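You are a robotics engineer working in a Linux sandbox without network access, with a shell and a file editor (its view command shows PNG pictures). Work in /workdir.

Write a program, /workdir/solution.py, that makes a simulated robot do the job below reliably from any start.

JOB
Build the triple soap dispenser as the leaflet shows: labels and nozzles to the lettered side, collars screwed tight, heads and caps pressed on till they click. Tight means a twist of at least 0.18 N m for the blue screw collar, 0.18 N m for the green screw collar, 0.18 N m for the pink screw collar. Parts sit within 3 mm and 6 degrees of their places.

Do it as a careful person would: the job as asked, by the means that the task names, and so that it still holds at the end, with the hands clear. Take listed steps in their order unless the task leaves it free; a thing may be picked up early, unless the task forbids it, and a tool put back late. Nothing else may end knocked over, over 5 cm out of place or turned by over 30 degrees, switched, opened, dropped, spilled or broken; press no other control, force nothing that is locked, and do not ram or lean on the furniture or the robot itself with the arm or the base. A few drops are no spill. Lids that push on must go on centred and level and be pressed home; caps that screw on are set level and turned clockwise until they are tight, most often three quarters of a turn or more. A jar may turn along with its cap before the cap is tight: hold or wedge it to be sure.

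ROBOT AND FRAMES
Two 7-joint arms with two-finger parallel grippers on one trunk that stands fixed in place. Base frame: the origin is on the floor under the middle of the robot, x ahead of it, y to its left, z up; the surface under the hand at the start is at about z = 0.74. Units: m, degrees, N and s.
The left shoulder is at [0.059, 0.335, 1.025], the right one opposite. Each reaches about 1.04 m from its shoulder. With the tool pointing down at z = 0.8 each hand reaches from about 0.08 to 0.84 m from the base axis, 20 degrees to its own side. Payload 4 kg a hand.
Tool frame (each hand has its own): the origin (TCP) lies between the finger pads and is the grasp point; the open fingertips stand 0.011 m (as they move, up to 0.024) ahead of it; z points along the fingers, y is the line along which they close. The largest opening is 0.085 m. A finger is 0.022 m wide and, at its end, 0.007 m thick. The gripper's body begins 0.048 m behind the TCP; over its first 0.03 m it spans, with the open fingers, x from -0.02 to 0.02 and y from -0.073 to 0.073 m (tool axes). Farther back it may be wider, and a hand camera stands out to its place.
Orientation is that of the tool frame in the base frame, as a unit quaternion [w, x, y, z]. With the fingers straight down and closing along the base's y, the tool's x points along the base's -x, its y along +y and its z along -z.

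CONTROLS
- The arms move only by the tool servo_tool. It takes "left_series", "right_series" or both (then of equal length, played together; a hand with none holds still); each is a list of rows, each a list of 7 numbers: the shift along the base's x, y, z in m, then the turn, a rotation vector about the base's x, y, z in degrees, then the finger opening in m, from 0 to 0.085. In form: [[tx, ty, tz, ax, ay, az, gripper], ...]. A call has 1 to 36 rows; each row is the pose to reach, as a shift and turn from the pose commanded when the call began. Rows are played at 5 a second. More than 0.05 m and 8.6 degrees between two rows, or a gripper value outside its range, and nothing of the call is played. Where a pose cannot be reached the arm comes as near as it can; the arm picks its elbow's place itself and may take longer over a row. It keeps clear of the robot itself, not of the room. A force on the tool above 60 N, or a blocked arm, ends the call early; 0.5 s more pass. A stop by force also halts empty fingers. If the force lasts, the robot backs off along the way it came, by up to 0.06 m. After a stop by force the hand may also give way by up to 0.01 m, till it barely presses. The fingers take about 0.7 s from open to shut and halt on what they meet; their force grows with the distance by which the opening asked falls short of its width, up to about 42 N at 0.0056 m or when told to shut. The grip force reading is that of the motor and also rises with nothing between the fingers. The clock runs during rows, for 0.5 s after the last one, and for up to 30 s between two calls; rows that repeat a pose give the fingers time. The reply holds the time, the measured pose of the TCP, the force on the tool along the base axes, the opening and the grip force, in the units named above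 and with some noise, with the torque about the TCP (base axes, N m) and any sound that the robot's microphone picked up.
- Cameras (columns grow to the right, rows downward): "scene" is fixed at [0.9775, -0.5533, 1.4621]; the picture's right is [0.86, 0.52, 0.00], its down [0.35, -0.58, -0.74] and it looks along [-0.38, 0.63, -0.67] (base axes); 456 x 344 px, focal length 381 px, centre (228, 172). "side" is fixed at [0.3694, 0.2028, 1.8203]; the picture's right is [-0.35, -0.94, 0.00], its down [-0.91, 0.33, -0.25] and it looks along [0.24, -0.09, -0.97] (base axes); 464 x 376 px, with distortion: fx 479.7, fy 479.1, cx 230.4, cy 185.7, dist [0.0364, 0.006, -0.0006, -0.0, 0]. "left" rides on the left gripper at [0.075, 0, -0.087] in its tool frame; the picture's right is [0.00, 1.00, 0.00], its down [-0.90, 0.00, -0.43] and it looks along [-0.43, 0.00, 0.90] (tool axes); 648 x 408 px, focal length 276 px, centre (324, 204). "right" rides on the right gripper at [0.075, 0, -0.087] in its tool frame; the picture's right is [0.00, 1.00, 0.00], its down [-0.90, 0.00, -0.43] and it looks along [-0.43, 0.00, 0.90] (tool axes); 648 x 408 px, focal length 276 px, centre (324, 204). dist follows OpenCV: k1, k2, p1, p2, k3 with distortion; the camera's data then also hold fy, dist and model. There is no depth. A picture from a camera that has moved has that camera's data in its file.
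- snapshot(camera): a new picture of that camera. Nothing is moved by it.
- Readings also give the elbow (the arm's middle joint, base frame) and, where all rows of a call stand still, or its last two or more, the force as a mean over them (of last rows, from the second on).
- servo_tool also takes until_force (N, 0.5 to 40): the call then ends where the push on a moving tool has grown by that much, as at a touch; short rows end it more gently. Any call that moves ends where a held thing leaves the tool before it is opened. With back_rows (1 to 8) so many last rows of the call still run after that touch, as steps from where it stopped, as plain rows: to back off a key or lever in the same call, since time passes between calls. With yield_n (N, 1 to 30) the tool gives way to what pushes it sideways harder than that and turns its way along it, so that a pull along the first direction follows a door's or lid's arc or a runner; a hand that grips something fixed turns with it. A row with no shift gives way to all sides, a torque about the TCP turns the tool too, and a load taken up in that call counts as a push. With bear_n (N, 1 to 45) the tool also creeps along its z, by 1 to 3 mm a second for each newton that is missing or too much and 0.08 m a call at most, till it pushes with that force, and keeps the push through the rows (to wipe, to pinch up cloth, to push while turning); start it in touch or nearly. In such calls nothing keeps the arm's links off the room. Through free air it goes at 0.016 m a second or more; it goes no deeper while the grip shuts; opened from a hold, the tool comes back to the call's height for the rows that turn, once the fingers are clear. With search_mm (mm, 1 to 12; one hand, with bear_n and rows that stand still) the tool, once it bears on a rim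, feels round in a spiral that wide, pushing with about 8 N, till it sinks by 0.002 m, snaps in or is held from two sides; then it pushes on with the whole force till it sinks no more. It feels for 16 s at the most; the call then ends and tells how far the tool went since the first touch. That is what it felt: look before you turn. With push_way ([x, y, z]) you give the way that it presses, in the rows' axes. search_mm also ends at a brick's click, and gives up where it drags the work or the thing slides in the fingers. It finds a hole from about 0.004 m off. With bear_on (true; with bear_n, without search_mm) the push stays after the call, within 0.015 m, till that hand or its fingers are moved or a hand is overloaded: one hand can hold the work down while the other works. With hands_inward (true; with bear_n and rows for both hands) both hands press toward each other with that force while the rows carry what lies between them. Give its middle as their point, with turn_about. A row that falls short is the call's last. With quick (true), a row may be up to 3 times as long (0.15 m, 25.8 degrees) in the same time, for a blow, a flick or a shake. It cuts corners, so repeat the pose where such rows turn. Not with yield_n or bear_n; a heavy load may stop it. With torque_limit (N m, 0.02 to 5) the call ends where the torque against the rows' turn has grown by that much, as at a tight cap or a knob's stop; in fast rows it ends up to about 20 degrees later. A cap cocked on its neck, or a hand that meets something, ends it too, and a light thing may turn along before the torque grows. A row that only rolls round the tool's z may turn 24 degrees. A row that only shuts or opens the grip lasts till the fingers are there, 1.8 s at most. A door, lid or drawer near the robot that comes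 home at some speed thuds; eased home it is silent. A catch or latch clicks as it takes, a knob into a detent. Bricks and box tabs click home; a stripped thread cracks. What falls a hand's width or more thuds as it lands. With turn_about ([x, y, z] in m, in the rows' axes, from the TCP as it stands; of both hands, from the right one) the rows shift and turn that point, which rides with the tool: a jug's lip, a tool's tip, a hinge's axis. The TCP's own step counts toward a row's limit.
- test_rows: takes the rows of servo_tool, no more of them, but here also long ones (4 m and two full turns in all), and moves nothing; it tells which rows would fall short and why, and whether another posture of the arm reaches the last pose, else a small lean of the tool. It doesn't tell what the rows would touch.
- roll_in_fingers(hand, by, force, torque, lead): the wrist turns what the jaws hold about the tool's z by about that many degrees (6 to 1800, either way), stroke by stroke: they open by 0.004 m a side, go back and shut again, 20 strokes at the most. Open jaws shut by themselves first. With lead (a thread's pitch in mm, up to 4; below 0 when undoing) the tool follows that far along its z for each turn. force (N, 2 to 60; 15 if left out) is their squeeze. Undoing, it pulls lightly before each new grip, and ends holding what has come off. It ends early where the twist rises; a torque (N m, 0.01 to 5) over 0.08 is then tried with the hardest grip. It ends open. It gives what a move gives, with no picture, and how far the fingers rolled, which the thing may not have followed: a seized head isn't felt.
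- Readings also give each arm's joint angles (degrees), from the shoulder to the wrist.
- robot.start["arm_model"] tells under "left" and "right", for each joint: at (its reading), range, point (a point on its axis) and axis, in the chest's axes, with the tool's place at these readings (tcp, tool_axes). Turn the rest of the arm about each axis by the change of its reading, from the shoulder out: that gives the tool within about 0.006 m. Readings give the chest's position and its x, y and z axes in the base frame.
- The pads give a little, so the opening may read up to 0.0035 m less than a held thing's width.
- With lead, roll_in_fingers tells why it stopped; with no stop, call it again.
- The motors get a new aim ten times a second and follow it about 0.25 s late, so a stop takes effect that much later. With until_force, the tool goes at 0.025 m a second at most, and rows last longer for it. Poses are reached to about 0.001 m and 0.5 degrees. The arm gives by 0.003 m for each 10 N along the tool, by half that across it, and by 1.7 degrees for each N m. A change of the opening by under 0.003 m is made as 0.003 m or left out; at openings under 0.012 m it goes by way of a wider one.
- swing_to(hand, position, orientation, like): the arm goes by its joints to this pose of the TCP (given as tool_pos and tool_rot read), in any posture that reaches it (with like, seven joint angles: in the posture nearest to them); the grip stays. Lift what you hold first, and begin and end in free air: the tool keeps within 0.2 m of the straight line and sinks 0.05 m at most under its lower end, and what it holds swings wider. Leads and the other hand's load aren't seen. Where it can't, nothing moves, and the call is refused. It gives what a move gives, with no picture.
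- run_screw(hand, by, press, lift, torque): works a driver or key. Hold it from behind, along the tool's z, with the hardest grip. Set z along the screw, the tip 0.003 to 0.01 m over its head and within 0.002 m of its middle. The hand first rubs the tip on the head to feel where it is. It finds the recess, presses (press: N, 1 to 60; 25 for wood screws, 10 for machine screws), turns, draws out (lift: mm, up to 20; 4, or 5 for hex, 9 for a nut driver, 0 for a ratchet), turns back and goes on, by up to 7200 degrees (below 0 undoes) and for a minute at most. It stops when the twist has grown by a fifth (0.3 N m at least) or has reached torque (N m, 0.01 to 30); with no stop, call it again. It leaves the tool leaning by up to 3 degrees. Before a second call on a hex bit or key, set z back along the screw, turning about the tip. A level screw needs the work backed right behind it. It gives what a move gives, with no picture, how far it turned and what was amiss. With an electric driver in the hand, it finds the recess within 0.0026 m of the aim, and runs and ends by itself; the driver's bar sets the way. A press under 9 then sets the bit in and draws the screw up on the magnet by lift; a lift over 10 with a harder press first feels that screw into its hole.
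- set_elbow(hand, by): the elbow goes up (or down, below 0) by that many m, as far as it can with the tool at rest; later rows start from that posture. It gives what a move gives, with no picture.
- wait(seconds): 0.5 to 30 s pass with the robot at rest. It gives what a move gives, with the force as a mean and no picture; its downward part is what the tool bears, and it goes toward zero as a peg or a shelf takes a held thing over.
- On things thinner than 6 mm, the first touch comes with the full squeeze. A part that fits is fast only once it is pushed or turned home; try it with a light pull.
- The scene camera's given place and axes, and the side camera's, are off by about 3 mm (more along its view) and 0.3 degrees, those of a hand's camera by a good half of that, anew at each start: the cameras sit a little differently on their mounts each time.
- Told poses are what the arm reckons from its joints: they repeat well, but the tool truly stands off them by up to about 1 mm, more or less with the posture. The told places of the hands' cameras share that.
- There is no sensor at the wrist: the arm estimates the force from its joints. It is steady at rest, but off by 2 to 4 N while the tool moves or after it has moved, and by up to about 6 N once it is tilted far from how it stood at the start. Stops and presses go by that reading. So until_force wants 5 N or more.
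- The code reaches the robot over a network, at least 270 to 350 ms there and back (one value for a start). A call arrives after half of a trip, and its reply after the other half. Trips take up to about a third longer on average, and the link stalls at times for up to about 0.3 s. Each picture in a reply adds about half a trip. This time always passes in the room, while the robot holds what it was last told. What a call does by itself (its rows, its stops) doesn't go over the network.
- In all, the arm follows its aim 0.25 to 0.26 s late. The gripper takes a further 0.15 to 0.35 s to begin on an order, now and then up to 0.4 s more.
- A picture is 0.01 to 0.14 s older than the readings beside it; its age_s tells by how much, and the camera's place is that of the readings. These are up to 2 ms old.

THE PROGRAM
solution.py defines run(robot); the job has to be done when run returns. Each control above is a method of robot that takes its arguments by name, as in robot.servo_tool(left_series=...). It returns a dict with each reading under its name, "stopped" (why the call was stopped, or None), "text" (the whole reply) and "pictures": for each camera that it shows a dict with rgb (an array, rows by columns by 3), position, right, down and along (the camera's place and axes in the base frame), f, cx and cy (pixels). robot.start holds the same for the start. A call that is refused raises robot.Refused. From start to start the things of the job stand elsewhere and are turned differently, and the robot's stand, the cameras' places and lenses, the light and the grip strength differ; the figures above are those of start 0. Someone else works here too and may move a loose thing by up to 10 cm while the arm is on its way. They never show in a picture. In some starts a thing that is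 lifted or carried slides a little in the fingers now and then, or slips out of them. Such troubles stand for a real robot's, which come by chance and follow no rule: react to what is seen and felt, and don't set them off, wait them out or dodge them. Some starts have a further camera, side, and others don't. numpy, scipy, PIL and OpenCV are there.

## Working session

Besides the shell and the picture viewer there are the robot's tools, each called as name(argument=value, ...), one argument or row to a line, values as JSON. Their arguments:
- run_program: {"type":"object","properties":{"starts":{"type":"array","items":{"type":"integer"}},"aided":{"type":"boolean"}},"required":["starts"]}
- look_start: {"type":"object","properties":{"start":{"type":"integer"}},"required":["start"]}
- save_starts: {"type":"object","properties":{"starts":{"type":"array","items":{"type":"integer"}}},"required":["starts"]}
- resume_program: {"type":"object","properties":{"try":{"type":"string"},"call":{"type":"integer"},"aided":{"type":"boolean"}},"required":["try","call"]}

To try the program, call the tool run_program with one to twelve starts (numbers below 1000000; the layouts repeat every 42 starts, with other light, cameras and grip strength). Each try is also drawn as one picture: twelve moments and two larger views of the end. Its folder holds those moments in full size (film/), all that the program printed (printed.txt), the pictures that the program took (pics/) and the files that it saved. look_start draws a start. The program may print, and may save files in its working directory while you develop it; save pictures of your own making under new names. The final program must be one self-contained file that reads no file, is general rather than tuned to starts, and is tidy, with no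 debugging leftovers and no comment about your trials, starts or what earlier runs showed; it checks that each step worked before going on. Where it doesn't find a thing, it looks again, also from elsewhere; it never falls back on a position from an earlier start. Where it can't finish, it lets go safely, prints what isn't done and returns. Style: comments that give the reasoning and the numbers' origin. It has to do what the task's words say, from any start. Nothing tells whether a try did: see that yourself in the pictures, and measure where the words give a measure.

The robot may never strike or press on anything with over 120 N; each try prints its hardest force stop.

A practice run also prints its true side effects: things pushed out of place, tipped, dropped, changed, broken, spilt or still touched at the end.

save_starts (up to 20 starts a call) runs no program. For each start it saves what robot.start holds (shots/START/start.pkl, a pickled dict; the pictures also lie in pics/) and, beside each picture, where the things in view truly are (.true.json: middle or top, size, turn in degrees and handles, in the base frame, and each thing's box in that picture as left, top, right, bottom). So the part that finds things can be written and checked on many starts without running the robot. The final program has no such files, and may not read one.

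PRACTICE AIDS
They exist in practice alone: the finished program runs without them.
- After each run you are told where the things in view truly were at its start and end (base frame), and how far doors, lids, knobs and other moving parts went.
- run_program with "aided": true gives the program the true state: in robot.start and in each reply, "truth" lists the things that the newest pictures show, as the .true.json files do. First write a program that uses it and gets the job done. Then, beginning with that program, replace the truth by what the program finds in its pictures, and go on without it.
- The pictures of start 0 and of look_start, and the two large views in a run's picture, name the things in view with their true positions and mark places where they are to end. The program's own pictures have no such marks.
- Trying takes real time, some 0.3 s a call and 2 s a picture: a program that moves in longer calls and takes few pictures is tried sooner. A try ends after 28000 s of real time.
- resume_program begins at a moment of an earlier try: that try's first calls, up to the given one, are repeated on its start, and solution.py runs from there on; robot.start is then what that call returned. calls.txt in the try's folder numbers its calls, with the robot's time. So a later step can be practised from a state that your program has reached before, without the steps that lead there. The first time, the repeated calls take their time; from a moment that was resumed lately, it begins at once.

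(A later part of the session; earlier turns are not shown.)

```bash
cd /workdir && cat src/g_arm.py src/h_plan.py
```

```text
# ------------------------------------------------------------------------------------------------
# The arms
# ------------------------------------------------------------------------------------------------

OPEN = 0.085
WRIST_BEHIND = 0.3095   # wrist centre behind the TCP, from arm_model
REACH = (0.29, 0.715)   # shoulder to wrist with the elbow bent by 135 and by 26 degrees (limits: 145, 2)
ROLL = (10.0, 310.0)    # see Arm.roll; the last joint's +-175 degrees less room for the elbow's swing
PARK = {"left": (0.45, 0.48, 1.02), "right": (0.40, -0.60, 1.02)}
CLEARING = {"left": (0.38, 0.13, 1.0), "right": (0.38, -0.54, 1.0)}
POINT_DOWN = np.diag([-1.0, 1.0, -1.0])


class Setback(Exception):
    """Something did not go as planned; the step may be tried again."""


def tool_pose(at, yaw, tilt=0.0):
    """Fingers down, closing along a level line. The camera looks toward `yaw`, and `tilt` swings
    the fingertips that way too."""
    return frame(at, turn((0, 0, yaw)) @ turn((0, -tilt, 0)) @ POINT_DOWN)


def tool_yaw(pose):
    return math.degrees(math.atan2(-pose[0, 1], pose[1, 1]))


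class Arm:
    def __init__(self, robot, side, readings):
        self.robot, self.side, self.readings = robot, side, readings
        self.sign = 1.0 if side == "left" else -1.0
        self.shoulder = np.add(robot.start["arm_model"][side]["point"][1], robot.start["chest position"])
        self.opening = OPEN             # the commanded opening
        self.mount = np.eye(4)          # where its camera truly is, in the frame of where it is told to be
        self.load = None                # the part in the fingers
        self.grip = None                # its pose in the tool frame
        self.view = None                # its camera's last picture

    @property
    def pose(self):
        w, x, y, z = self.readings[self.side + "_tool_rot"]
        return frame(self.readings[self.side + "_tool_pos"], Rotation.from_quat([x, y, z, w]).as_matrix())

    @property
    def width(self):
        return self.readings[self.side + "_grip_width"]

    @property
    def twist(self):
        """The torque on the tool about the vertical; positive while it turns something clockwise."""
        return self.readings[self.side + "_torque"][2]

    def holds(self, kind):
        """The pads give by up to 3.5 mm."""
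        return self.opening == 0 and -0.0045 < self.width - kind.width < 0.003

    def wrist(self, pose):
        return pose[:3, 3] - WRIST_BEHIND * pose[:3, 2]

    def bearing(self, point):
        return math.degrees(math.atan2(point[1] - self.shoulder[1], point[0] - self.shoulder[0]))

    def roll(self, pose, near=160.0):
        """How far the tool is turned away from looking straight out from the shoulder, which is
        where the last joint has its dead sector: each arm can only turn one way round from there."""
        return near + wrap(self.sign * (tool_yaw(pose) - self.bearing(self.wrist(pose))) - near)

    def stretch(self, pose):
        return length(self.wrist(pose) - self.shoulder)

    def reaches(self, pose):
        return REACH[0] <= self.stretch(pose) <= REACH[1] and ROLL[0] <= self.roll(pose) <= ROLL[1]

    def within_reach(self, pose):
        """The pose, moved level toward or away from the shoulder as far as the elbow needs."""
        arm = self.wrist(pose) - self.shoulder
        wanted = np.clip(length(arm), *REACH)
        flat = math.sqrt(max(wanted ** 2 - arm[2] ** 2, 0.01))
        return shifted(pose, *(arm[:2] * (flat / length(arm[:2]) - 1)))

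    def path(self, goals, step=0.04):
        """Poses along straight lines from the present pose, turning the way round that the last
        joint allows. That joint reads about 160 less the roll."""
        poses, start = [], self.pose
        roll = self.roll(start, 160 - self.readings[self.side + "_joint angles"][6])
        for goal in goals:
            spin = wrap(tool_yaw(goal) - tool_yaw(start))
            swing = wrap(self.bearing(self.wrist(goal)) - self.bearing(self.wrist(start)))
            if abs(spin - swing) > 15:
                spin += 360 * round((self.sign * (self.roll(goal) - roll) + swing - spin) / 360)
            rest = turn_between(start, upright(0, 0, 0, -spin) @ goal)
            shift = goal[:3, 3] - start[:3, 3]
            count = max(1, math.ceil(length(shift) / step), math.ceil((abs(spin) + length(rest)) / 8))
            for t in np.arange(1, count) / count:
                pose = frame(start[:3, 3] + t * shift, turn((0, 0, t * spin)) @ turn(t * rest) @ start[:3, :3])
                poses.append(self.within_reach(pose) if abs(spin) > 15 else pose)
            poses.append(goal)
            start, roll = goal, roll + self.sign * (spin - swing)
        return [pose for last, goal in zip([self.pose] + poses, poses) for pose in self._split(last, goal)]

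    @staticmethod
    def _split(start, goal):
        """Keeps a row under its limit of 0.05 m."""
        count = math.ceil(length(goal[:3, 3] - start[:3, 3]) / 0.048)
        return [frame(start[:3, 3] + t * (goal[:3, 3] - start[:3, 3]), turn(t * turn_between(start, goal)) @ start[:3, :3])
                for t in np.arange(1, count) / count] + [goal]

    def rows(self, poses, start):
        return [[*map(float, pose[:3, 3] - start[:3, 3]), *map(float, turn_between(start, pose)),
                 float(self.opening)] for pose in poses]

    def call(self, control, **arguments):
        reply = getattr(self.robot, control)(**arguments)
        self.readings.update(reply)
        return reply

    def play(self, poses, **options):
        """Runs the poses as rows and gives the last reply. Rows count from the commanded pose, which
        is not told; counting from the measured one makes each move correct the one before."""
        start = self.pose
        for first in range(0, len(poses), 20):      # 20 rows of 8 degrees stay short of half a turn
            part = poses[first:first + 20]
            reply = self.call("servo_tool", **{self.side + "_series": self.rows(part, start)}, **options)
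            if reply["stopped"]:
                break
            start = part[-1]
        return reply

    def miss(self, goal):
        """How far the tool is from the goal, with a degree counted as 2 mm."""
        return max(length(self.pose[:3, 3] - goal[:3, 3]), 0.002 * length(turn_between(self.pose, goal)))

    def move(self, *goals, step=0.04, within=0.004, if_needed=False):
        """Through free air, by way of each goal, to `within` of the last."""
        if if_needed and self.miss(goals[-1]) <= within:
            return
        for _ in range(3):
            poses = self.path(goals, step)
            stopped = self.play(poses + poses[-1:])["stopped"]
            if stopped:
                raise Setback(stopped)
            goals = goals[-1:]
            if self.miss(goals[0]) <= within:
                return
        if self.miss(goals[0]) > 0.006:
            raise Setback("the arm fell short")

    def feel_to(self, goal, force=10, step=0.01):
        """Slowly along a straight line; tells whether it touched something on the way. The force
        reading wanders by up to 4 N while the arm moves."""
        return bool(self.play(self.path([goal], step) + [goal], until_force=force)["stopped"])

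    def descend(self, goal, within=0.001):
        """Down among the parts, where nothing should be in the way."""
        self.move(shifted(goal, z=self.pose[2, 3] - goal[2, 3]), within=0.002, if_needed=True)
        if self.feel_to(goal):
            raise Setback("something is in the way of the hand")
        self.move(goal, step=0.005, within=within, if_needed=True)

    def rise(self, height):
        """Straight up to this height of the TCP."""
        if height > self.pose[2, 3] + 0.002:
            self.move(self.within_reach(shifted(self.pose, z=height - self.pose[2, 3])), step=0.02, within=0.006)

    def press(self, force):
        """Bears straight down with this force; tells whether something snapped in."""
        return "heard: snap" in self.play([self.pose] * 8, bear_n=force, push_way=[0, 0, -1])["text"]

    def look(self):
        self.view = View(self.robot.snapshot(camera=self.side)["pictures"][self.side], self)
        return self.view

    def set_fingers(self, opening):
        self.opening = float(np.clip(opening, 0, OPEN))
        self.play([self.pose])

    def facing(self, at, roll, tilt=0.0):
        """The tool at this point, turned by `roll` from looking straight out."""
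        return tool_pose(at, self.bearing(at) + self.sign * roll, tilt)

    def park(self):
        """Out on its own side, yet far enough from the shoulder that the upper arm leans forward."""
        goal = self.facing(PARK[self.side], np.clip(self.roll(self.pose), 90, 230))
        if length(self.pose[:3, 3] - goal[:3, 3]) > 0.02:
            self.move(shifted(self.pose, z=max(0.0, 0.95 - self.pose[2, 3])), goal)

    def untwist(self):
        """Turning the tool swings the elbow round, and once the upper arm leans back the arm cannot
        find its way out again. So it is then swung into a plain posture, away from wall and shelf."""
        joints = self.readings[self.side + "_joint angles"]
        if joints[1] > 3 and abs(joints[2]) < 75:
            return
        goal = self.facing(CLEARING[self.side], np.clip(self.roll(self.pose), 110, 230))
        self.play(self.path([frame(goal[:3, 3], self.pose[:3, :3])]))
        x, y, z, w = map(float, Rotation.from_matrix(goal[:3, :3]).as_quat())
        try:
            self.call("swing_to", hand=self.side, position=list(CLEARING[self.side]), orientation=[w, x, y, z],
                      like=[-self.sign * self.bearing(goal[:3, 3]), 12, 0, 100, 0, 70, 175 - self.roll(goal)])
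        except self.robot.Refused:
            pass
# ------------------------------------------------------------------------------------------------
# Choosing grips
# ------------------------------------------------------------------------------------------------

def clearance(tool, opening, cloud):
    """The gripper's least distance from the points, and its body's from the table, up to 2 cm."""
    boxes = gripper_boxes(opening)
    points = carry(inverse(tool), cloud)
    points[:, 1] = np.abs(points[:, 1])
    x, y, z = points.T
    points = points[(y < 0.1) & (z < 0.045) & (np.abs(x) < np.where(z < -0.055, 0.12, 0.04))]   # the rest is 2 cm off
    gaps = np.maximum(np.maximum(boxes[:, :1] - points, points - boxes[:, 1:]), 0)
    lowest = tool[2, 3] + (boxes[2:] * tool[2, :3]).min(axis=1).sum(axis=1).min()
    return min(math.sqrt((gaps ** 2).sum(axis=2).min(initial=0.02 ** 2)), lowest - TABLE)


def tool_on(kind, yaw, tilt, along=0.0):
    """The tool's pose in the frame of a part that it holds."""
    height = kind.low + kind.bite * math.cos(math.radians(tilt)) + 0.011 * abs(math.sin(math.radians(tilt)))
    return tool_pose((along / 1e3, 0, height), yaw, tilt) @ frame((0, 0, kind.bite - fingertips(kind.width)))


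def nearby(cloud, point):
    """The points that a gripper at this point could come near: within a cone that opens upward."""
    rise = cloud[:, 2] - point[2]
    return cloud[(rise > -0.022) & (np.hypot(*(cloud[:, :2] - point[:2]).T) < 0.15 + rise)]


class Plan:
    """One way to carry a part: the arm, its hold (the tool in the part's frame), the part's pose at
    the far end, and how wide the fingers may open on the way in."""

    def __init__(self, cost, arm, hold, goal, opening):
        self.cost, self.arm, self.hold, self.goal, self.opening = cost, arm, hold, goal, opening


def pose_cost(arm, tool, lift, opening, cloud, least):
    """What speaks against holding the tool there and `lift` above; infinite if it cannot be done."""
    top = shifted(tool, z=lift)
    if not (arm.reaches(tool) and arm.reaches(top)):
        return math.inf
    room = clearance(tool, opening, cloud)
    if room < least:
        return math.inf
    inward = -tool[:3, 2] @ heading(arm.bearing(tool[:3, 3]))       # the wrist bends up to 117 degrees only
    return (4 * max(0.0, 1 - room / 0.02) ** 2 + max(0.0, arm.stretch(top) - 0.69) / 0.015
            + max(0.0, 0.36 - arm.stretch(tool)) / 0.04 + 6 * max(0.0, inward))


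def plans(arms, part, goal, others, carry_z, any_turn=False, tilts=(0, 15, -15, 30, -30, 45, -45)):
    """All ways to take the part from where it is to the goal in one grip, the best first. `others`
    is the cloud of all else; the part's foot travels at carry_z."""
    kind, found = part.kind, []
    holds = kind.flats or [(yaw, 0) for yaw in range(0, 360, 15)]
    turns = range(0, 360, 15 if any_turn else kind.period or 15)
    here, there = (nearby(others, carry(pose, (0, 0, kind.low))) for pose in (part.pose, goal))
    for tilt, arm in itertools.product(tilts, arms):
        if len(found) > 20 and (tilt / 20) ** 2 > min(plan.cost for plan in found) - 1:
            break
        setting = {}
        for yaw, along in holds:
            hold = tool_on(kind, yaw, tilt, along)
            if not arm.reaches(part.pose @ hold) or clearance(part.pose @ hold, kind.width + 0.008, part.cloud) < 0.0015:
                continue
            taking, opening = min((pose_cost(arm, part.pose @ hold, carry_z - part.pose[2, 3], kind.width + spare, here, 0.003)
                                   + extra, kind.width + spare) for spare, extra in ((0.024, 0.0), (0.012, 1.0)))
            if taking == math.inf:
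                continue
            for spin in turns:
                end, key = goal @ upright(0, 0, 0, spin), ((yaw + spin) % 360, along * math.cos(math.radians(spin)))
                if key not in setting:
                    setting[key] = pose_cost(arm, end @ hold, carry_z - end[2, 3], kind.width + 0.008, there, 0.0015)
                cost = (taking + setting[key] + (tilt / 20) ** 2 + abs(along) / 40
                        + abs(arm.roll(part.pose @ hold) - arm.roll(end @ hold)) / 300)
                if cost < math.inf:
                    found.append(Plan(cost, arm, hold, end, opening))
    return sorted(found, key=lambda plan: plan.cost)
```

```bash
cd /workdir && cat src/i_bench.py src/j_job.py dev/trace.py
```

```text
# ------------------------------------------------------------------------------------------------
# What is on the table, and the looking that keeps this up to date
# ------------------------------------------------------------------------------------------------

CEILING = 1.02      # for the TCP: the wrist stands 0.38 m higher, and a shelf hangs at 1.41
# x, y toward the arm's own side, roll and tilt of views that together cover the table and, being
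# turned different ways, tell how the camera sits on its mount.
SURVEY = ((0.62, 0.42, 40, 12), (0.62, 0.14, 40, 12), (0.52, 0.14, 115, 0),
          (0.52, 0.42, 80, 0), (0.42, 0.42, 170, 10), (0.42, 0.14, 205, 10))


class Bench:
    def __init__(self, robot):
        readings = dict(robot.start)
        self.arms = [Arm(robot, side, readings) for side in ("left", "right")]
        self.room = None
        self.stand = Part("stand", STAND, colour="slate")
        self.rack = Part("rack", RACK, colour="wood")
        self.trestle = Part("yoke rest", TRESTLE)
        self.fitted = [self.stand]
        self.loose = ([Part(colour + " bottle", BOTTLE, colour=colour) for colour in COLOURS] + [Part("yoke", YOKE, colour="slate")]
                      + [Part(f"{colour} {name}", kind, colour=colour)
                         for name, kind in (("collar", COLLAR), ("head", HEAD)) for colour in COLOURS]
                      + [Part("cap", CAP, colour="black") for _ in POSTS] + [Part("insert", INSERT, colour="white") for _ in SLOTS])

    def standing(self, but=None):
        """The parts that are in no hand and whose place is known."""
        return [part for part in self.fitted + self.loose + [self.rack, self.trestle]
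                if part.pose is not None and part is not but and all(part is not arm.load for arm in self.arms)]

    def cloud(self, but=None):
        return np.concatenate([part.cloud for part in self.standing(but)] + [self.room.cloud])

    def carry_height(self, but=None):
        """A level 15 mm above all parts; a bottle that may have been missed counts too."""
        return max([part.cloud[:, 2].max() for part in self.standing(but)] + [TABLE + BOTTLE.shape.height]) + 0.015

    # -- moving about ----------------------------------------------------------------------------

    def is_clear(self, arm, tool, cloud, least=0.006):
        if clearance(tool, max(arm.width, arm.opening), cloud) < least:
            return False
        if not arm.load:
            return True
        points, shape = carry(inverse(tool @ arm.grip), cloud), arm.load.kind.shape
        points = points[np.abs(points).max(axis=1) < max(shape.radius, shape.height) + least]
        return shape.distance(points).min(initial=1.0) > least

    def call_on(self, arm):
        """Only one arm works at a time; the other waits at its side."""
        for other in self.arms:
            if other is not arm:
                other.park()
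        if not arm.load:
            arm.untwist()

    def travel(self, arm, goal):
        """Above the parts; higher, or nearer the robot, where the leaflet or the caddy is in the way."""
        self.call_on(arm)
        cloud = self.cloud()
        for up, back in ((0, 0), (0.03, 0), (0.03, 0.06), (0.06, 0.12), (0.12, 0.18)):
            by_way_of = [arm.within_reach(shifted(pose, x=-back, z=np.clip(CEILING - pose[2, 3], 0, up)))
                         for pose in (arm.pose, goal) if up]
            if all(self.is_clear(arm, pose, cloud) for pose in arm.path(by_way_of + [goal], 0.02)[1:-2]):
                break
        log("travel", up, back) if up else None
        arm.move(*by_way_of, goal)

    def look_at(self, points, arms, normal=None):
        """Takes a picture from where the points show best, if they can be seen at all. A patch of wall
        has a `normal`. A loaded hand only shifts."""
        parts, options = self.standing(), []
        for arm in arms:
            if arm.load:
                tools = [shifted(arm.pose, x, y) for x, y in itertools.product(np.linspace(-0.08, 0.08, 5), repeat=2)]
            else:
                tools = [arm.facing((*(points.mean(axis=0)[:2] + shift), self.carry_height() + 0.05), roll, tilt)
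                         for shift in itertools.product(np.linspace(-0.16, 0.16, 5), repeat=2)
                         for roll in range(45, 280, 45) for tilt in (0, 25)]
            for tool in filter(arm.reaches, tools):
                view = arm.view.from_tool(tool)
                worth = view.detail(points, parts) * (1 if normal is None else sharpness(view, points, normal))
                effort = length(tool[:3, 3] - arm.pose[:3, 3]) + abs(arm.roll(tool) - arm.roll(arm.pose)) / 400
                options.append((worth / (1 + effort), arm, tool))
        cloud = self.cloud()
        for worth, arm, tool in sorted(options, key=lambda option: -option[0]):
            if worth > 0 and self.is_clear(arm, tool, cloud, 0.012):
                self.travel(arm, tool)
                return [arm.look()]
        return []

    # -- finding ---------------------------------------------------------------------------------

    def survey(self):
        views = []
        for arm in reversed(self.arms):
            arm.untwist()
        for arm in self.arms:
            self.call_on(arm)
            for x, y, roll, tilt in SURVEY:
                arm.move(arm.facing((x, arm.sign * y, CEILING), roll, tilt))
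                views.append(arm.look())
        self.room = Room(views)
        wanted = self.loose[:3] + [self.rack, self.stand] + [part for part in self.loose[3:] if not part.racked]
        found = [part for part in wanted if self.spot(part, views, self.room.area)]     # tall ones first: they hide the others
        for arm in self.arms:
            calibrate(arm, [view for view in views if view.arm is arm], found)
        for part in found + [part for part in self.standing() if part.racked]:
            clearest = max(views, key=lambda view: view.detail(part.cloud[::5], self.standing(part)))
            self.refit(part, [clearest])
            if part.kind in (STAND, BOTTLE):
                part.front_known = read_front(part, views, self.standing())
        for part in wanted:
            if part.pose is None:
                self.find(part)

    def spot(self, part, views, area):
        """Looks for a part in these views, and places what goes with it."""
        if not locate(part, views, self.standing(part), self.room, area):
            return False
        if part.kind is YOKE:
            self.trestle.pose = shifted(part.pose, z=-YOKE.rest)
        if part is self.rack:
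            slots = [Part("slot", INSERT, part.pose @ frame((x / 1e3, 0, 0.012)), "white") for x in SLOTS]
            slots.sort(key=lambda slot: -Fit([slot], views, [part], on_table(0.002, 0), 0.003).support)
            for insert, slot in zip([other for other in self.loose if other.racked], slots):
                insert.pose = slot.pose
        return True

    def find(self, part):
        """Looks for a part from new places: first round where it was, then all over the table."""
        if part.racked:
            for other in [self.rack] + [other for other in self.loose if other.racked]:
                other.lose(frame((*part.last_seen, 0)))
            part = self.rack
        areas = [self.room.area]
        if part.last_seen is not None:
            margin = 0.12 + part.kind.shape.radius      # it may have been moved by 10 cm
            areas.insert(0, (*(part.last_seen - margin), *(part.last_seen + margin)))
        for area in areas:
            xy = Ground(area, 0.02).xy.reshape(-1, 2)
            unseen = np.column_stack([xy, np.full(len(xy), TABLE + 0.01)])[self.room.holds(xy) & (xy[:, 0] < 0.93)]
            views = []
            while len(unseen) and len(views) < 12:
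                crowd = np.linalg.norm(unseen[:, None, :2] - unseen[::5, :2], axis=2) < 0.17
                patch = crowd[:, crowd.sum(axis=0).argmax()]
                new = self.look_at(unseen[patch], self.arms)
                views += new
                if new and self.spot(part, views, area):
                    return
                shown = new[0].shows(unseen, self.standing(), margin=25) if new else patch
                unseen = unseen[~(shown if shown.any() else patch)]
        raise Setback(f"the {part.name} is nowhere to be seen")

    def find_front(self, part):
        """Looks at one side after the other until it is clear which has the label."""
        views, first = [], part.pose
        for yaw in range(0, 360, part.kind.outline_period):
            if not part.front_known:
                side = first @ upright(0, 0, 0, yaw)
                views += self.look_at(np.concatenate([p for p, _ in label_patches(part, side)]), self.arms, -side[:3, 1])
                if not self.refit(part, views[-1:]):
                    part.lose(part.pose)
                    raise Setback(f"the {part.name} is not where it was")
                part.front_known = read_front(part, views, self.standing())
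        if not part.front_known:
            raise Setback(f"the label of the {part.name} cannot be made out")

    # -- measuring -------------------------------------------------------------------------------

    def refit(self, part, views, reach=0.005):
        """Sets a standing part onto its edges; tells whether it is there, as far as the views show."""
        trial = part.at(part.pose)
        fit = Fit([trial], views, self.standing(part), on_table(reach, 6 if part.kind.period else 0), reach) if views else None
        if not fit or fit.count < 20:
            return True
        log("refit", part.name, np.round(fit.moved[[0, 1, 5]] * (1e3, 1e3, 1), 1), round(fit.support, 2), fit.count)
        if fit.support > 0.35:
            part.pose = trial.pose
        return fit.support > 0.35

    def check_around(self, part, view):
        """Measures a part and its neighbours anew; those that have gone are sought in the same view."""
        for other in self.loose:
            if other.pose is not None and length(other.pose[:2, 3] - part.pose[:2, 3]) < 0.13 and other is not part:
                if view.shows(other.cloud[::5], self.standing(other)).mean() > 0.7 and not self.refit(other, [view]):
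                    other.lose(other.pose)
                    if not other.racked:
                        self.spot(other, [view], (*(other.last_seen - 0.2), *(other.last_seen + 0.2)))
        if not self.refit(part, [view]):
            part.lose(part.pose)
            raise Setback(f"the {part.name} is not where it was")

    def measure_build(self, views, reach):
        """Fits all that is built so far as one body; tells whether it is there. Its height is left a
        little free, since the arm's own reckoning is off by up to 1 mm."""
        level = upright(*self.stand.pose[:2, 3], TABLE, yaw_of(self.stand.pose)) @ inverse(self.stand.pose)
        trials = [part.at(level @ part.pose) for part in self.fitted]
        others = trials + [part for part in self.standing() if part not in self.fitted]
        fit = Fit(trials, views, others, on_table(0.003, 1.5, z=0.0007), reach)
        log("build", np.round(fit.moved[[0, 1, 2, 5]] * (1e3, 1e3, 1e3, 1), 1), round(fit.support, 2), fit.count, np.round(fit.doubt[[0, 1, 5]] * (1e3, 1e3, 1), 2))
        if fit.support > 0.35:
            for part, trial in zip(self.fitted, trials):
                part.pose = trial.pose
        return fit.support > 0.35
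# ------------------------------------------------------------------------------------------------
# The job
# ------------------------------------------------------------------------------------------------

class Step:
    """One part to fit: its foot goes to `x` and `z` in the stand's frame, centred on the `host`
    below it if there is one. It may first meet something `entry` higher, and rests up to `proud`
    higher until it is pressed. All in mm, as felt with the parts."""

    def __init__(self, kind, colour, x, z, entry, proud=0.0, host=None):
        self.kind, self.colour, self.host = kind, colour, host
        self.x, self.z, self.entry, self.proud = x / 1e3, z / 1e3, entry / 1e3, proud / 1e3


STEPS = ([Step(BOTTLE, colour, x, 8, 22) for colour, x in zip(COLOURS, POCKETS)]
         + [Step(YOKE, "slate", 0, 93.5, 27)]
         + [Step(CAP, "black", x, 101.5, 12, proud=1.7) for x in POSTS]
         + [Step(INSERT, "white", x, 42.5, 78, host=BOTTLE) for x in POCKETS]
         + [Step(COLLAR, colour, x, 113.8, 49, host=BOTTLE) for colour, x in zip(COLOURS, POCKETS)]
         + [Step(HEAD, colour, x, 152, 11, proud=1.2, host=INSERT) for colour, x in zip(COLOURS, POCKETS)])

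# Where to try next when a part lands on a rim, in mm along the tool's level x and y. The fits leave
# 0.7 mm of play or more, and depth along the camera's view (x) is seen worst.
RETRIES = ((0, 0), (0, 0), (0.8, 0), (-0.8, 0), (0, 0.8), (0, -0.8), (1.6, 0.6), (-1.6, -0.6), (1.6, -0.6), (-1.6, 0.6))
PITCH = 0.003       # of the collar's thread, which is two turns long
TIGHT = 0.3         # N m; the job asks for 0.18, and the fingers slip at 0.5 or more


class Job:
    def __init__(self, robot):
        self.bench = Bench(robot)

    def host_of(self, step):
        pocket = carry(self.bench.stand.pose, (step.x, 0, 0))
        return min((part for part in self.bench.fitted if part.kind is step.host),
                   key=lambda part: length(part.pose[:2, 3] - pocket[:2]))

    def place_of(self, step):
        place = self.bench.stand.pose @ frame((step.x, 0, step.z))
        if step.host:
            place[:2, 3] = self.host_of(step).pose[:2, 3]
        return place

    def carry_out(self, step):
        bench = self.bench
        for _ in range(8):
            try:
                if bench.stand.pose is None:
                    bench.find(bench.stand)
                bench.find_front(bench.stand)
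                part, plan, direct = self.choose(step)
                self.take(part, plan)
                if not direct:
                    self.set_down(plan.arm, plan.goal)
                    continue
                self.put(step, plan)
                return self.fasten(step, part, plan.arm)
            except Setback as why:
                print(f"Setback: {why}")
                self.recover()
        raise Setback("too many setbacks")

    # -- choosing --------------------------------------------------------------------------------

    def ways(self, part, goal, **options):
        return plans(self.bench.arms, part, goal, self.bench.cloud(part), self.bench.carry_height(part), **options)

    def choose(self, step):
        """The part, how to carry it, and whether that leads to its place. Where no one grip suits
        both ends, it leads to an open spot from which one does."""
        parts = [part for part in self.bench.loose if (part.kind, part.colour) == (step.kind, step.colour)]
        for part in parts:
            if part.pose is None:
                self.bench.find(part)
< truncated lines 280-292 >
...ry_height(part)):
                        return part, plan, False
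        raise Setback(f"no grip reaches the {parts[0].name}")

    def open_spots(self, part, count=4):
        """Places on the table with the most room round them, near where both arms reach best."""
        xy = Ground((0.3, -0.4, 0.7, 0.4), 0.02).xy.reshape(-1, 2)
        xy = xy[self.bench.room.holds(xy, part.kind.shape.radius + 0.025)]
        room = KDTree(self.bench.cloud(part)[:, :2]).query(xy)[0] - part.kind.shape.radius
        worth = np.where(room > 0.01, np.minimum(room, 0.07) - 0.15 * np.linalg.norm(xy - (0.45, 0), axis=1), -np.inf)
        spots = []
        while len(spots) < count and worth.max(initial=-np.inf) > -np.inf:
            best = xy[worth.argmax()]
            spots.append(upright(*best, TABLE))
            worth[np.linalg.norm(xy - best, axis=1) < 0.1] = -np.inf
        return spots

    # -- taking ----------------------------------------------------------------------------------

    def above(self, tool, part_pose, part=None):
        """The tool raised till the part's foot is at the carrying height."""
        return shifted(tool, z=self.bench.carry_height(part) - part_pose[2, 3])

    def take(self, part, plan):
        bench, arm, kind = self.bench, plan.arm, part.kind
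        log("TAKE", part.name, arm.side, "cost", round(plan.cost, 1), "tilt", round(180 - lean_of(plan.hold)), "roll", round(arm.roll(part.pose @ plan.hold)), round(arm.roll(plan.goal @ plan.hold)))
        arm.opening = plan.opening
        bench.travel(arm, self.above(part.pose @ plan.hold, part.pose, part))
        bench.check_around(part, arm.look())
        if clearance(part.pose @ plan.hold, plan.opening, bench.cloud(part)) < 0.0015:
            raise Setback(f"there is less room round the {part.name} than it seemed")
        arm.descend(shifted(part.pose @ plan.hold, z=0.035), within=0.002)
        if not bench.refit(part, [arm.look()], 0.003):
            part.lose(part.pose)
            raise Setback(f"the {part.name} is not where it was")
        arm.descend(part.pose @ plan.hold)
        arm.set_fingers(0)
        if not arm.holds(kind):
            part.lose(part.pose)
            raise Setback(f"the fingers did not close on the {part.name}")
        arm.load, arm.grip, part.racked = part, inverse(arm.pose) @ part.pose, False
        arm.grip[1, 3] = 0.0        # the pads have centred it
        view = arm.look()
        fit = Fit(view.held, [view], bench.standing(), (0.001, 0.0005, 0.0003, 0, 0, 5 if kind.period else 0), 0.002,
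                  pivot=upright(*view.held[0].pose[:3, 3], tool_yaw(arm.pose)))
        log("gripped", round(arm.width * 1e3, 1), np.round(fit.moved[[0, 1, 2, 5]] * (1e3, 1e3, 1e3, 1), 1), round(fit.support, 2), fit.count)
        arm.grip = inverse(arm.pose) @ view.held[0].pose
        self.check_grip(arm, view)
        arm.rise(self.above(arm.pose, view.held[0].pose)[2, 3])

    def check_grip(self, arm, view):
        """Sees whether the load still sits in the fingers as it did."""
        if not arm.holds(arm.load.kind):
            raise Setback(f"the {arm.load.name} has slipped out")
        before = view.held[0].pose
        fit = Fit(view.held, [view], self.bench.standing(), (0.002, 0.0003, 0.002, 0.3, 4, 0.3), 0.004, pivot=view.tool)
        log("in hand", round(arm.width * 1e3, 1), np.round(fit.moved * (1e3, 1e3, 1e3, 1, 1, 1), 1), round(fit.support, 2), fit.count, np.round(fit.doubt[[0, 2, 4]] * (1e3, 1e3, 1), 1))
        view.held[0].pose = before

    # -- fitting ---------------------------------------------------------------------------------

    def measure_place(self, step, views, reach):
        if not self.bench.measure_build(views, reach):
            self.bench.stand.lose(self.bench.stand.pose)
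            raise Setback("the stand is not where it was")
        if step.host:
            self.bench.refit(self.host_of(step), views, 0.002)

    def put(self, step, plan):
        """Sets the load into its place; the fingers stay shut."""
        bench, arm, part = self.bench, plan.arm, plan.arm.load
        spin = upright(0, 0, 0, yaw_of(plan.goal) - yaw_of(self.place_of(step)))

        def seated():
            return self.place_of(step) @ spin @ inverse(arm.grip)

        bench.travel(arm, self.above(seated(), self.place_of(step)))
        views = [arm.look()]
        self.check_grip(arm, views[-1])
        self.measure_place(step, views, 0.005)
        if part.kind in (BOTTLE, YOKE):     # they hide their own place
            outline = np.array([(x, y, 0.001) for x in np.linspace(-1, 1, 7) * part.kind.shape.radius * 0.7 for y in (-0.024, 0, 0.024)])
            views += bench.look_at(carry(self.place_of(step) @ frame((0, 0, step.entry + 0.002)), outline), [arm])
            self.measure_place(step, views, 0.002)
            bench.travel(arm, self.above(seated(), self.place_of(step)))
        for x, y in RETRIES:
            if arm.pose[2, 3] > seated()[2, 3] + step.entry + 0.012:
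                arm.descend(shifted(seated(), z=step.entry + 0.008))
            views = views[-2:] + [arm.look()]
            self.check_grip(arm, views[-1])
            self.measure_place(step, views, 0.002)
            aim = shifted(seated(), *(turn((0, 0, tool_yaw(arm.pose))) @ (x / 1e3, y / 1e3, 0)))
            arm.move(shifted(aim, z=step.entry + 0.004), step=0.01, within=0.0004)
            log("aim", np.round((arm.pose[:3, 3] - aim[:3, 3])[:2] * 1e3, 1), np.round(turn_between(aim, arm.pose), 1))
            touched = arm.feel_to(shifted(aim, z=-0.005), force=8, step=0.004)
            left = arm.pose[2, 3] - aim[2, 3] - step.proud
            log("TOUCH", touched, round(left * 1e3, 1), np.round((arm.pose[:3, 3] - aim[:3, 3])[:2] * 1e3, 1), arm.readings[arm.side + "_wrist_force"])
            if not arm.holds(part.kind):
                raise Setback(f"the {part.name} has slipped out")
            if left < 0.002:
                part.pose = self.place_of(step) @ spin
                return
            arm.rise(aim[2, 3] + step.entry + 0.008)
        raise Setback(f"the {part.name} does not go in")

    def let_go(self, arm):
        part, arm.load = arm.load, None
        arm.set_fingers(part.kind.width + 0.008)

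    def withdraw(self, arm):
        arm.rise(min(CEILING, self.bench.carry_height() + 0.04))

    def fasten(self, step, part, arm):
        bench = self.bench
        snapped = step.proud and (arm.press(16) or arm.press(26))      # at 30 N it slides in the fingers
        self.let_go(arm)
        bench.loose.remove(part)
        bench.fitted.append(part)
        if step.proud and not snapped:
            self.press_on_top(arm, part)
        if step.proud:
            log("SNAP", snapped)
        self.withdraw(arm)
        view = arm.look()
        bench.measure_build([view], 0.002)
        if not bench.refit(part, [view], 0.003):
            log("NOT SEEN IN PLACE")
        if part.kind is COLLAR:
            self.screw(part)

    def press_on_top(self, arm, part):
        """With the shut fingertips, the lowest edge of them over the part's axis."""
        lean = 0.011 * np.sign(-arm.pose[2, 0]) if abs(arm.pose[2, 0]) > 0.1 else 0.0
        tool = frame(carry(part.pose, (0, 0, part.kind.shape.height)), arm.pose[:3, :3]) @ frame((-lean, 0, -fingertips(0)))
        arm.rise(tool[2, 3] + 0.014)
        arm.set_fingers(0)
        arm.move(shifted(tool, z=0.008), step=0.01, within=0.001)
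        arm.feel_to(shifted(tool, z=-0.005), force=6, step=0.004)
        if not any(arm.press(force) for force in (20, 32, 45, 45)):
            log("NO SNAP")

    def stroke_for(self, collar):
        """The arm and the holds, 8 degrees apart, of the best clockwise stroke round the collar. Far
        from the shoulder only a tilted tool reaches, and only over part of the circle."""
        cloud = nearby(self.bench.cloud(collar), carry(collar.pose, (0, 0, 0)))
        low, best = shifted(collar.pose, z=-2 * PITCH), (-math.inf, None, None)
        for arm, tilt in itertools.product(self.bench.arms, (0, 10, -10, 20, -20, 30, -30)):
            start = arm.bearing(collar.pose[:3, 3]) - yaw_of(collar.pose) + arm.sign * 160 + 144
            holds = [tool_on(COLLAR, start - 8 * k, tilt) for k in range(37)]
            free = [arm.reaches(low @ hold) and arm.reaches(shifted(low @ hold, z=0.07)) and arm.stretch(low @ hold) > 0.32
                    and clearance(low @ hold, COLLAR.width + 0.002, cloud) > 0.0008 for hold in holds]
            for first, count in itertools.product(range(37), range(8, 26)):
                if first + count <= 37 and all(free[first:first + count]):
                    worth = count - abs(tilt) / 2.5 - abs(first + count / 2 - 18) / 4 - 10 * abs(arm.stretch(low @ holds[first]) - 0.52)
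                    best = max(best, (worth, arm, holds[first:first + count]), key=lambda entry: entry[0])
        if not best[1]:
            raise Setback(f"no grip can turn the {collar.name}")
        return best[1:]

    def screw(self, collar):
        bench = self.bench
        arm, holds = self.stroke_for(collar)
        log("SCREW", arm.side, len(holds), "tilt", round(180 - lean_of(holds[0])), "roll", round(arm.roll(collar.pose @ holds[0])))
        arm.opening = COLLAR.width + 0.008
        bench.travel(arm, shifted(collar.pose @ holds[0], z=0.07))
        view = arm.look()
        bench.measure_build([view], 0.004)
        bench.refit(collar, [view], 0.002)
        turned, idle = 0.0, 0.0
        arm.descend(collar.pose @ holds[0])
        while turned < 1100:
            arm.set_fingers(0)
            if not arm.holds(COLLAR):
                raise Setback(f"the fingers did not close on the {collar.name}")
            # The tool follows the lead with half a millimetre of push; the last two holds are kept for tightening.
            poses = [shifted(collar.pose @ hold, z=-0.0005 - PITCH * 8 * k / 360) for k, hold in enumerate(holds[:-2])]
            stopped = arm.play(poses[1:] + poses[-1:], torque_limit=TIGHT)["stopped"]
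            angle = wrap(tool_yaw(poses[0]) - tool_yaw(arm.pose) - 150) + 150
            steps = 0
            while (stopped or arm.twist - idle > 0.15) and arm.twist - idle < 1.5 * TIGHT and steps < 8:
                arm.play([nudge(np.array([0, 0, 0, 0, 0, -3.0]), collar.pose[:3, 3]) @ arm.pose] * 2)
                steps += 1
            loaded = arm.twist
            arm.set_fingers(COLLAR.width + 0.008)
            idle, turned = arm.twist, turned + angle
            collar.pose = shifted(collar.pose, z=-PITCH * angle / 360)
            log("stroke", round(turned), bool(stopped), steps, loaded, idle, round((arm.pose[2, 3] - poses[0][2, 3]) * 1e3, 1), arm.readings[arm.side + "_elbow"][1])
            if loaded - idle >= TIGHT:
                return self.withdraw(arm)
            arm.move(shifted(arm.pose, z=0.004), shifted(collar.pose @ holds[0], z=0.004), collar.pose @ holds[0], within=0.001)
        raise Setback(f"the {collar.name} does not get tight")

    # -- setbacks --------------------------------------------------------------------------------

    def set_down(self, arm, goal):
        part = arm.load
        self.bench.travel(arm, self.above(goal @ inverse(arm.grip), goal))
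        self.check_grip(arm, arm.look())
        arm.feel_to(shifted(goal @ inverse(arm.grip), z=-0.01), force=7, step=0.005)
        part.pose = goal
        self.let_go(arm)
        self.withdraw(arm)

    def recover(self):
        """Ends with empty hands above the parts."""
        for arm in self.bench.arms:
            part = arm.load
            if part and not arm.holds(part.kind):
                part.lose(arm.pose)
                self.let_go(arm)
            elif part:
                arm.rise(min(CEILING, self.above(arm.pose, arm.pose @ arm.grip)[2, 3]))
                spot = self.open_spots(part)[0]
                self.set_down(arm, upright(*spot[:3, 3], yaw_of(arm.pose @ arm.grip)))
            elif arm.opening == 0:
                arm.set_fingers(arm.width + 0.008)
            self.withdraw(arm)


def run(robot):
    job, steps = Job(robot), list(STEPS)
    try:
        job.bench.survey()
        while steps:
            job.carry_out(steps[0])
            steps.pop(0)
    except (Setback, robot.Refused) as why:
        print(f"Not done: the last {len(steps)} steps, because {why}")
    for arm in job.bench.arms:
        arm.park()
import pickle, sys, time, traceback
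_T={'log':open('log.txt','w'),'n':0,'job':None,'pics':open('views.pkl','wb')}
def log(*a):
    j=_T['job']; t=j.bench.arms[0].readings.get('time_s',0) if j else 0
    _T['log'].write(f"{t:6.0f} "+' '.join(map(str,a))+'\n'); _T['log'].flush()
_print=print
def print(*a):
    log('PRINT',*a); _print(*a)
_init=Job.__init__
def _newinit(self,robot):
    _init(self,robot); _T['job']=self
Job.__init__=_newinit
def _look(self):
    r=self.robot.snapshot(camera=self.side); p=r['pictures'][self.side]
    self.view=View(p,self); b=_T['job'].bench
    f=sys._getframe(1); tag=f.f_code.co_name
    d={k:v for k,v in p.items() if k!='rgb'}
    d.update(png=cv2.imencode('.png',np.asarray(p['rgb']))[1].tobytes(),tool=self.pose,side=self.side,width=self.width,tag=tag,n=_T['n'],mount=self.mount.copy(),truth=r.get('truth'),
             load=(self.load.name,self.load.colour,self.grip.copy()) if self.load else None,
             parts=[(q.name,q.colour,q.pose.copy(),q in b.fitted) for q in b.standing()])
    pickle.dump(d,_T['pics']); _T['pics'].flush()
    extra=''
    if self.load and r.get('truth'):
        K=self.load.kind; key={BOTTLE:'bottle',YOKE:'yoke p',CAP:'lock',INSERT:'insert',COLLAR:'collar',HEAD:'head'}[K]
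        c=carry(self.pose@self.grip,(0,-0.012*(K is HEAD),K.shape.height/2))
        ts=[t for t in r['truth'] if key in t['name']]
        if ts:
            t=min(ts,key=lambda t:length(c-t['centre']))
            extra=f"true-held {np.round((t['centre']-c)@self.pose[:3,:3]*1e3,1)} tilt {t['tilt']} yaw {wrap(t['yaw']-yaw_of(self.pose@self.grip),K.period) if K.period else 0:.0f}"
    log('#',_T['n'],self.side,tag,extra); _T['n']+=1
    return self.view
Arm.look=_look
_call=Arm.call
def _newcall(self,control,**a):
    r=_call(self,control,**a)
    odd=[l[:150] for l in r['text'].split('\n') if l and not l.startswith(('left_','right_','chest','time','left joints','right joints'))]
    if odd and not('until_force' in a and len(odd)==1 and 'heard' not in odd[0] and 'touch' in odd[0]): log('  reply',control,[k for k in a if 'series' not in k],odd)
    j=r.get(self.side+'_joint angles'); e=r.get(self.side+'_elbow')
    if j and (j[1]<-5 or e[1]>.58): log('  posture',self.side,j,e)
    return r
Arm.call=_newcall
_run=run
def run(robot):
    t0=time.process_time()
    try: _run(robot)
    except Exception as e: log(traceback.format_exc()); _print('CRASH',repr(e))
    log('END cpu',round(time.process_time()-t0))
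    _print('t',_T['job'].bench.arms[0].readings['time_s'],'fitted',len(_T['job'].bench.fitted)-1)
```

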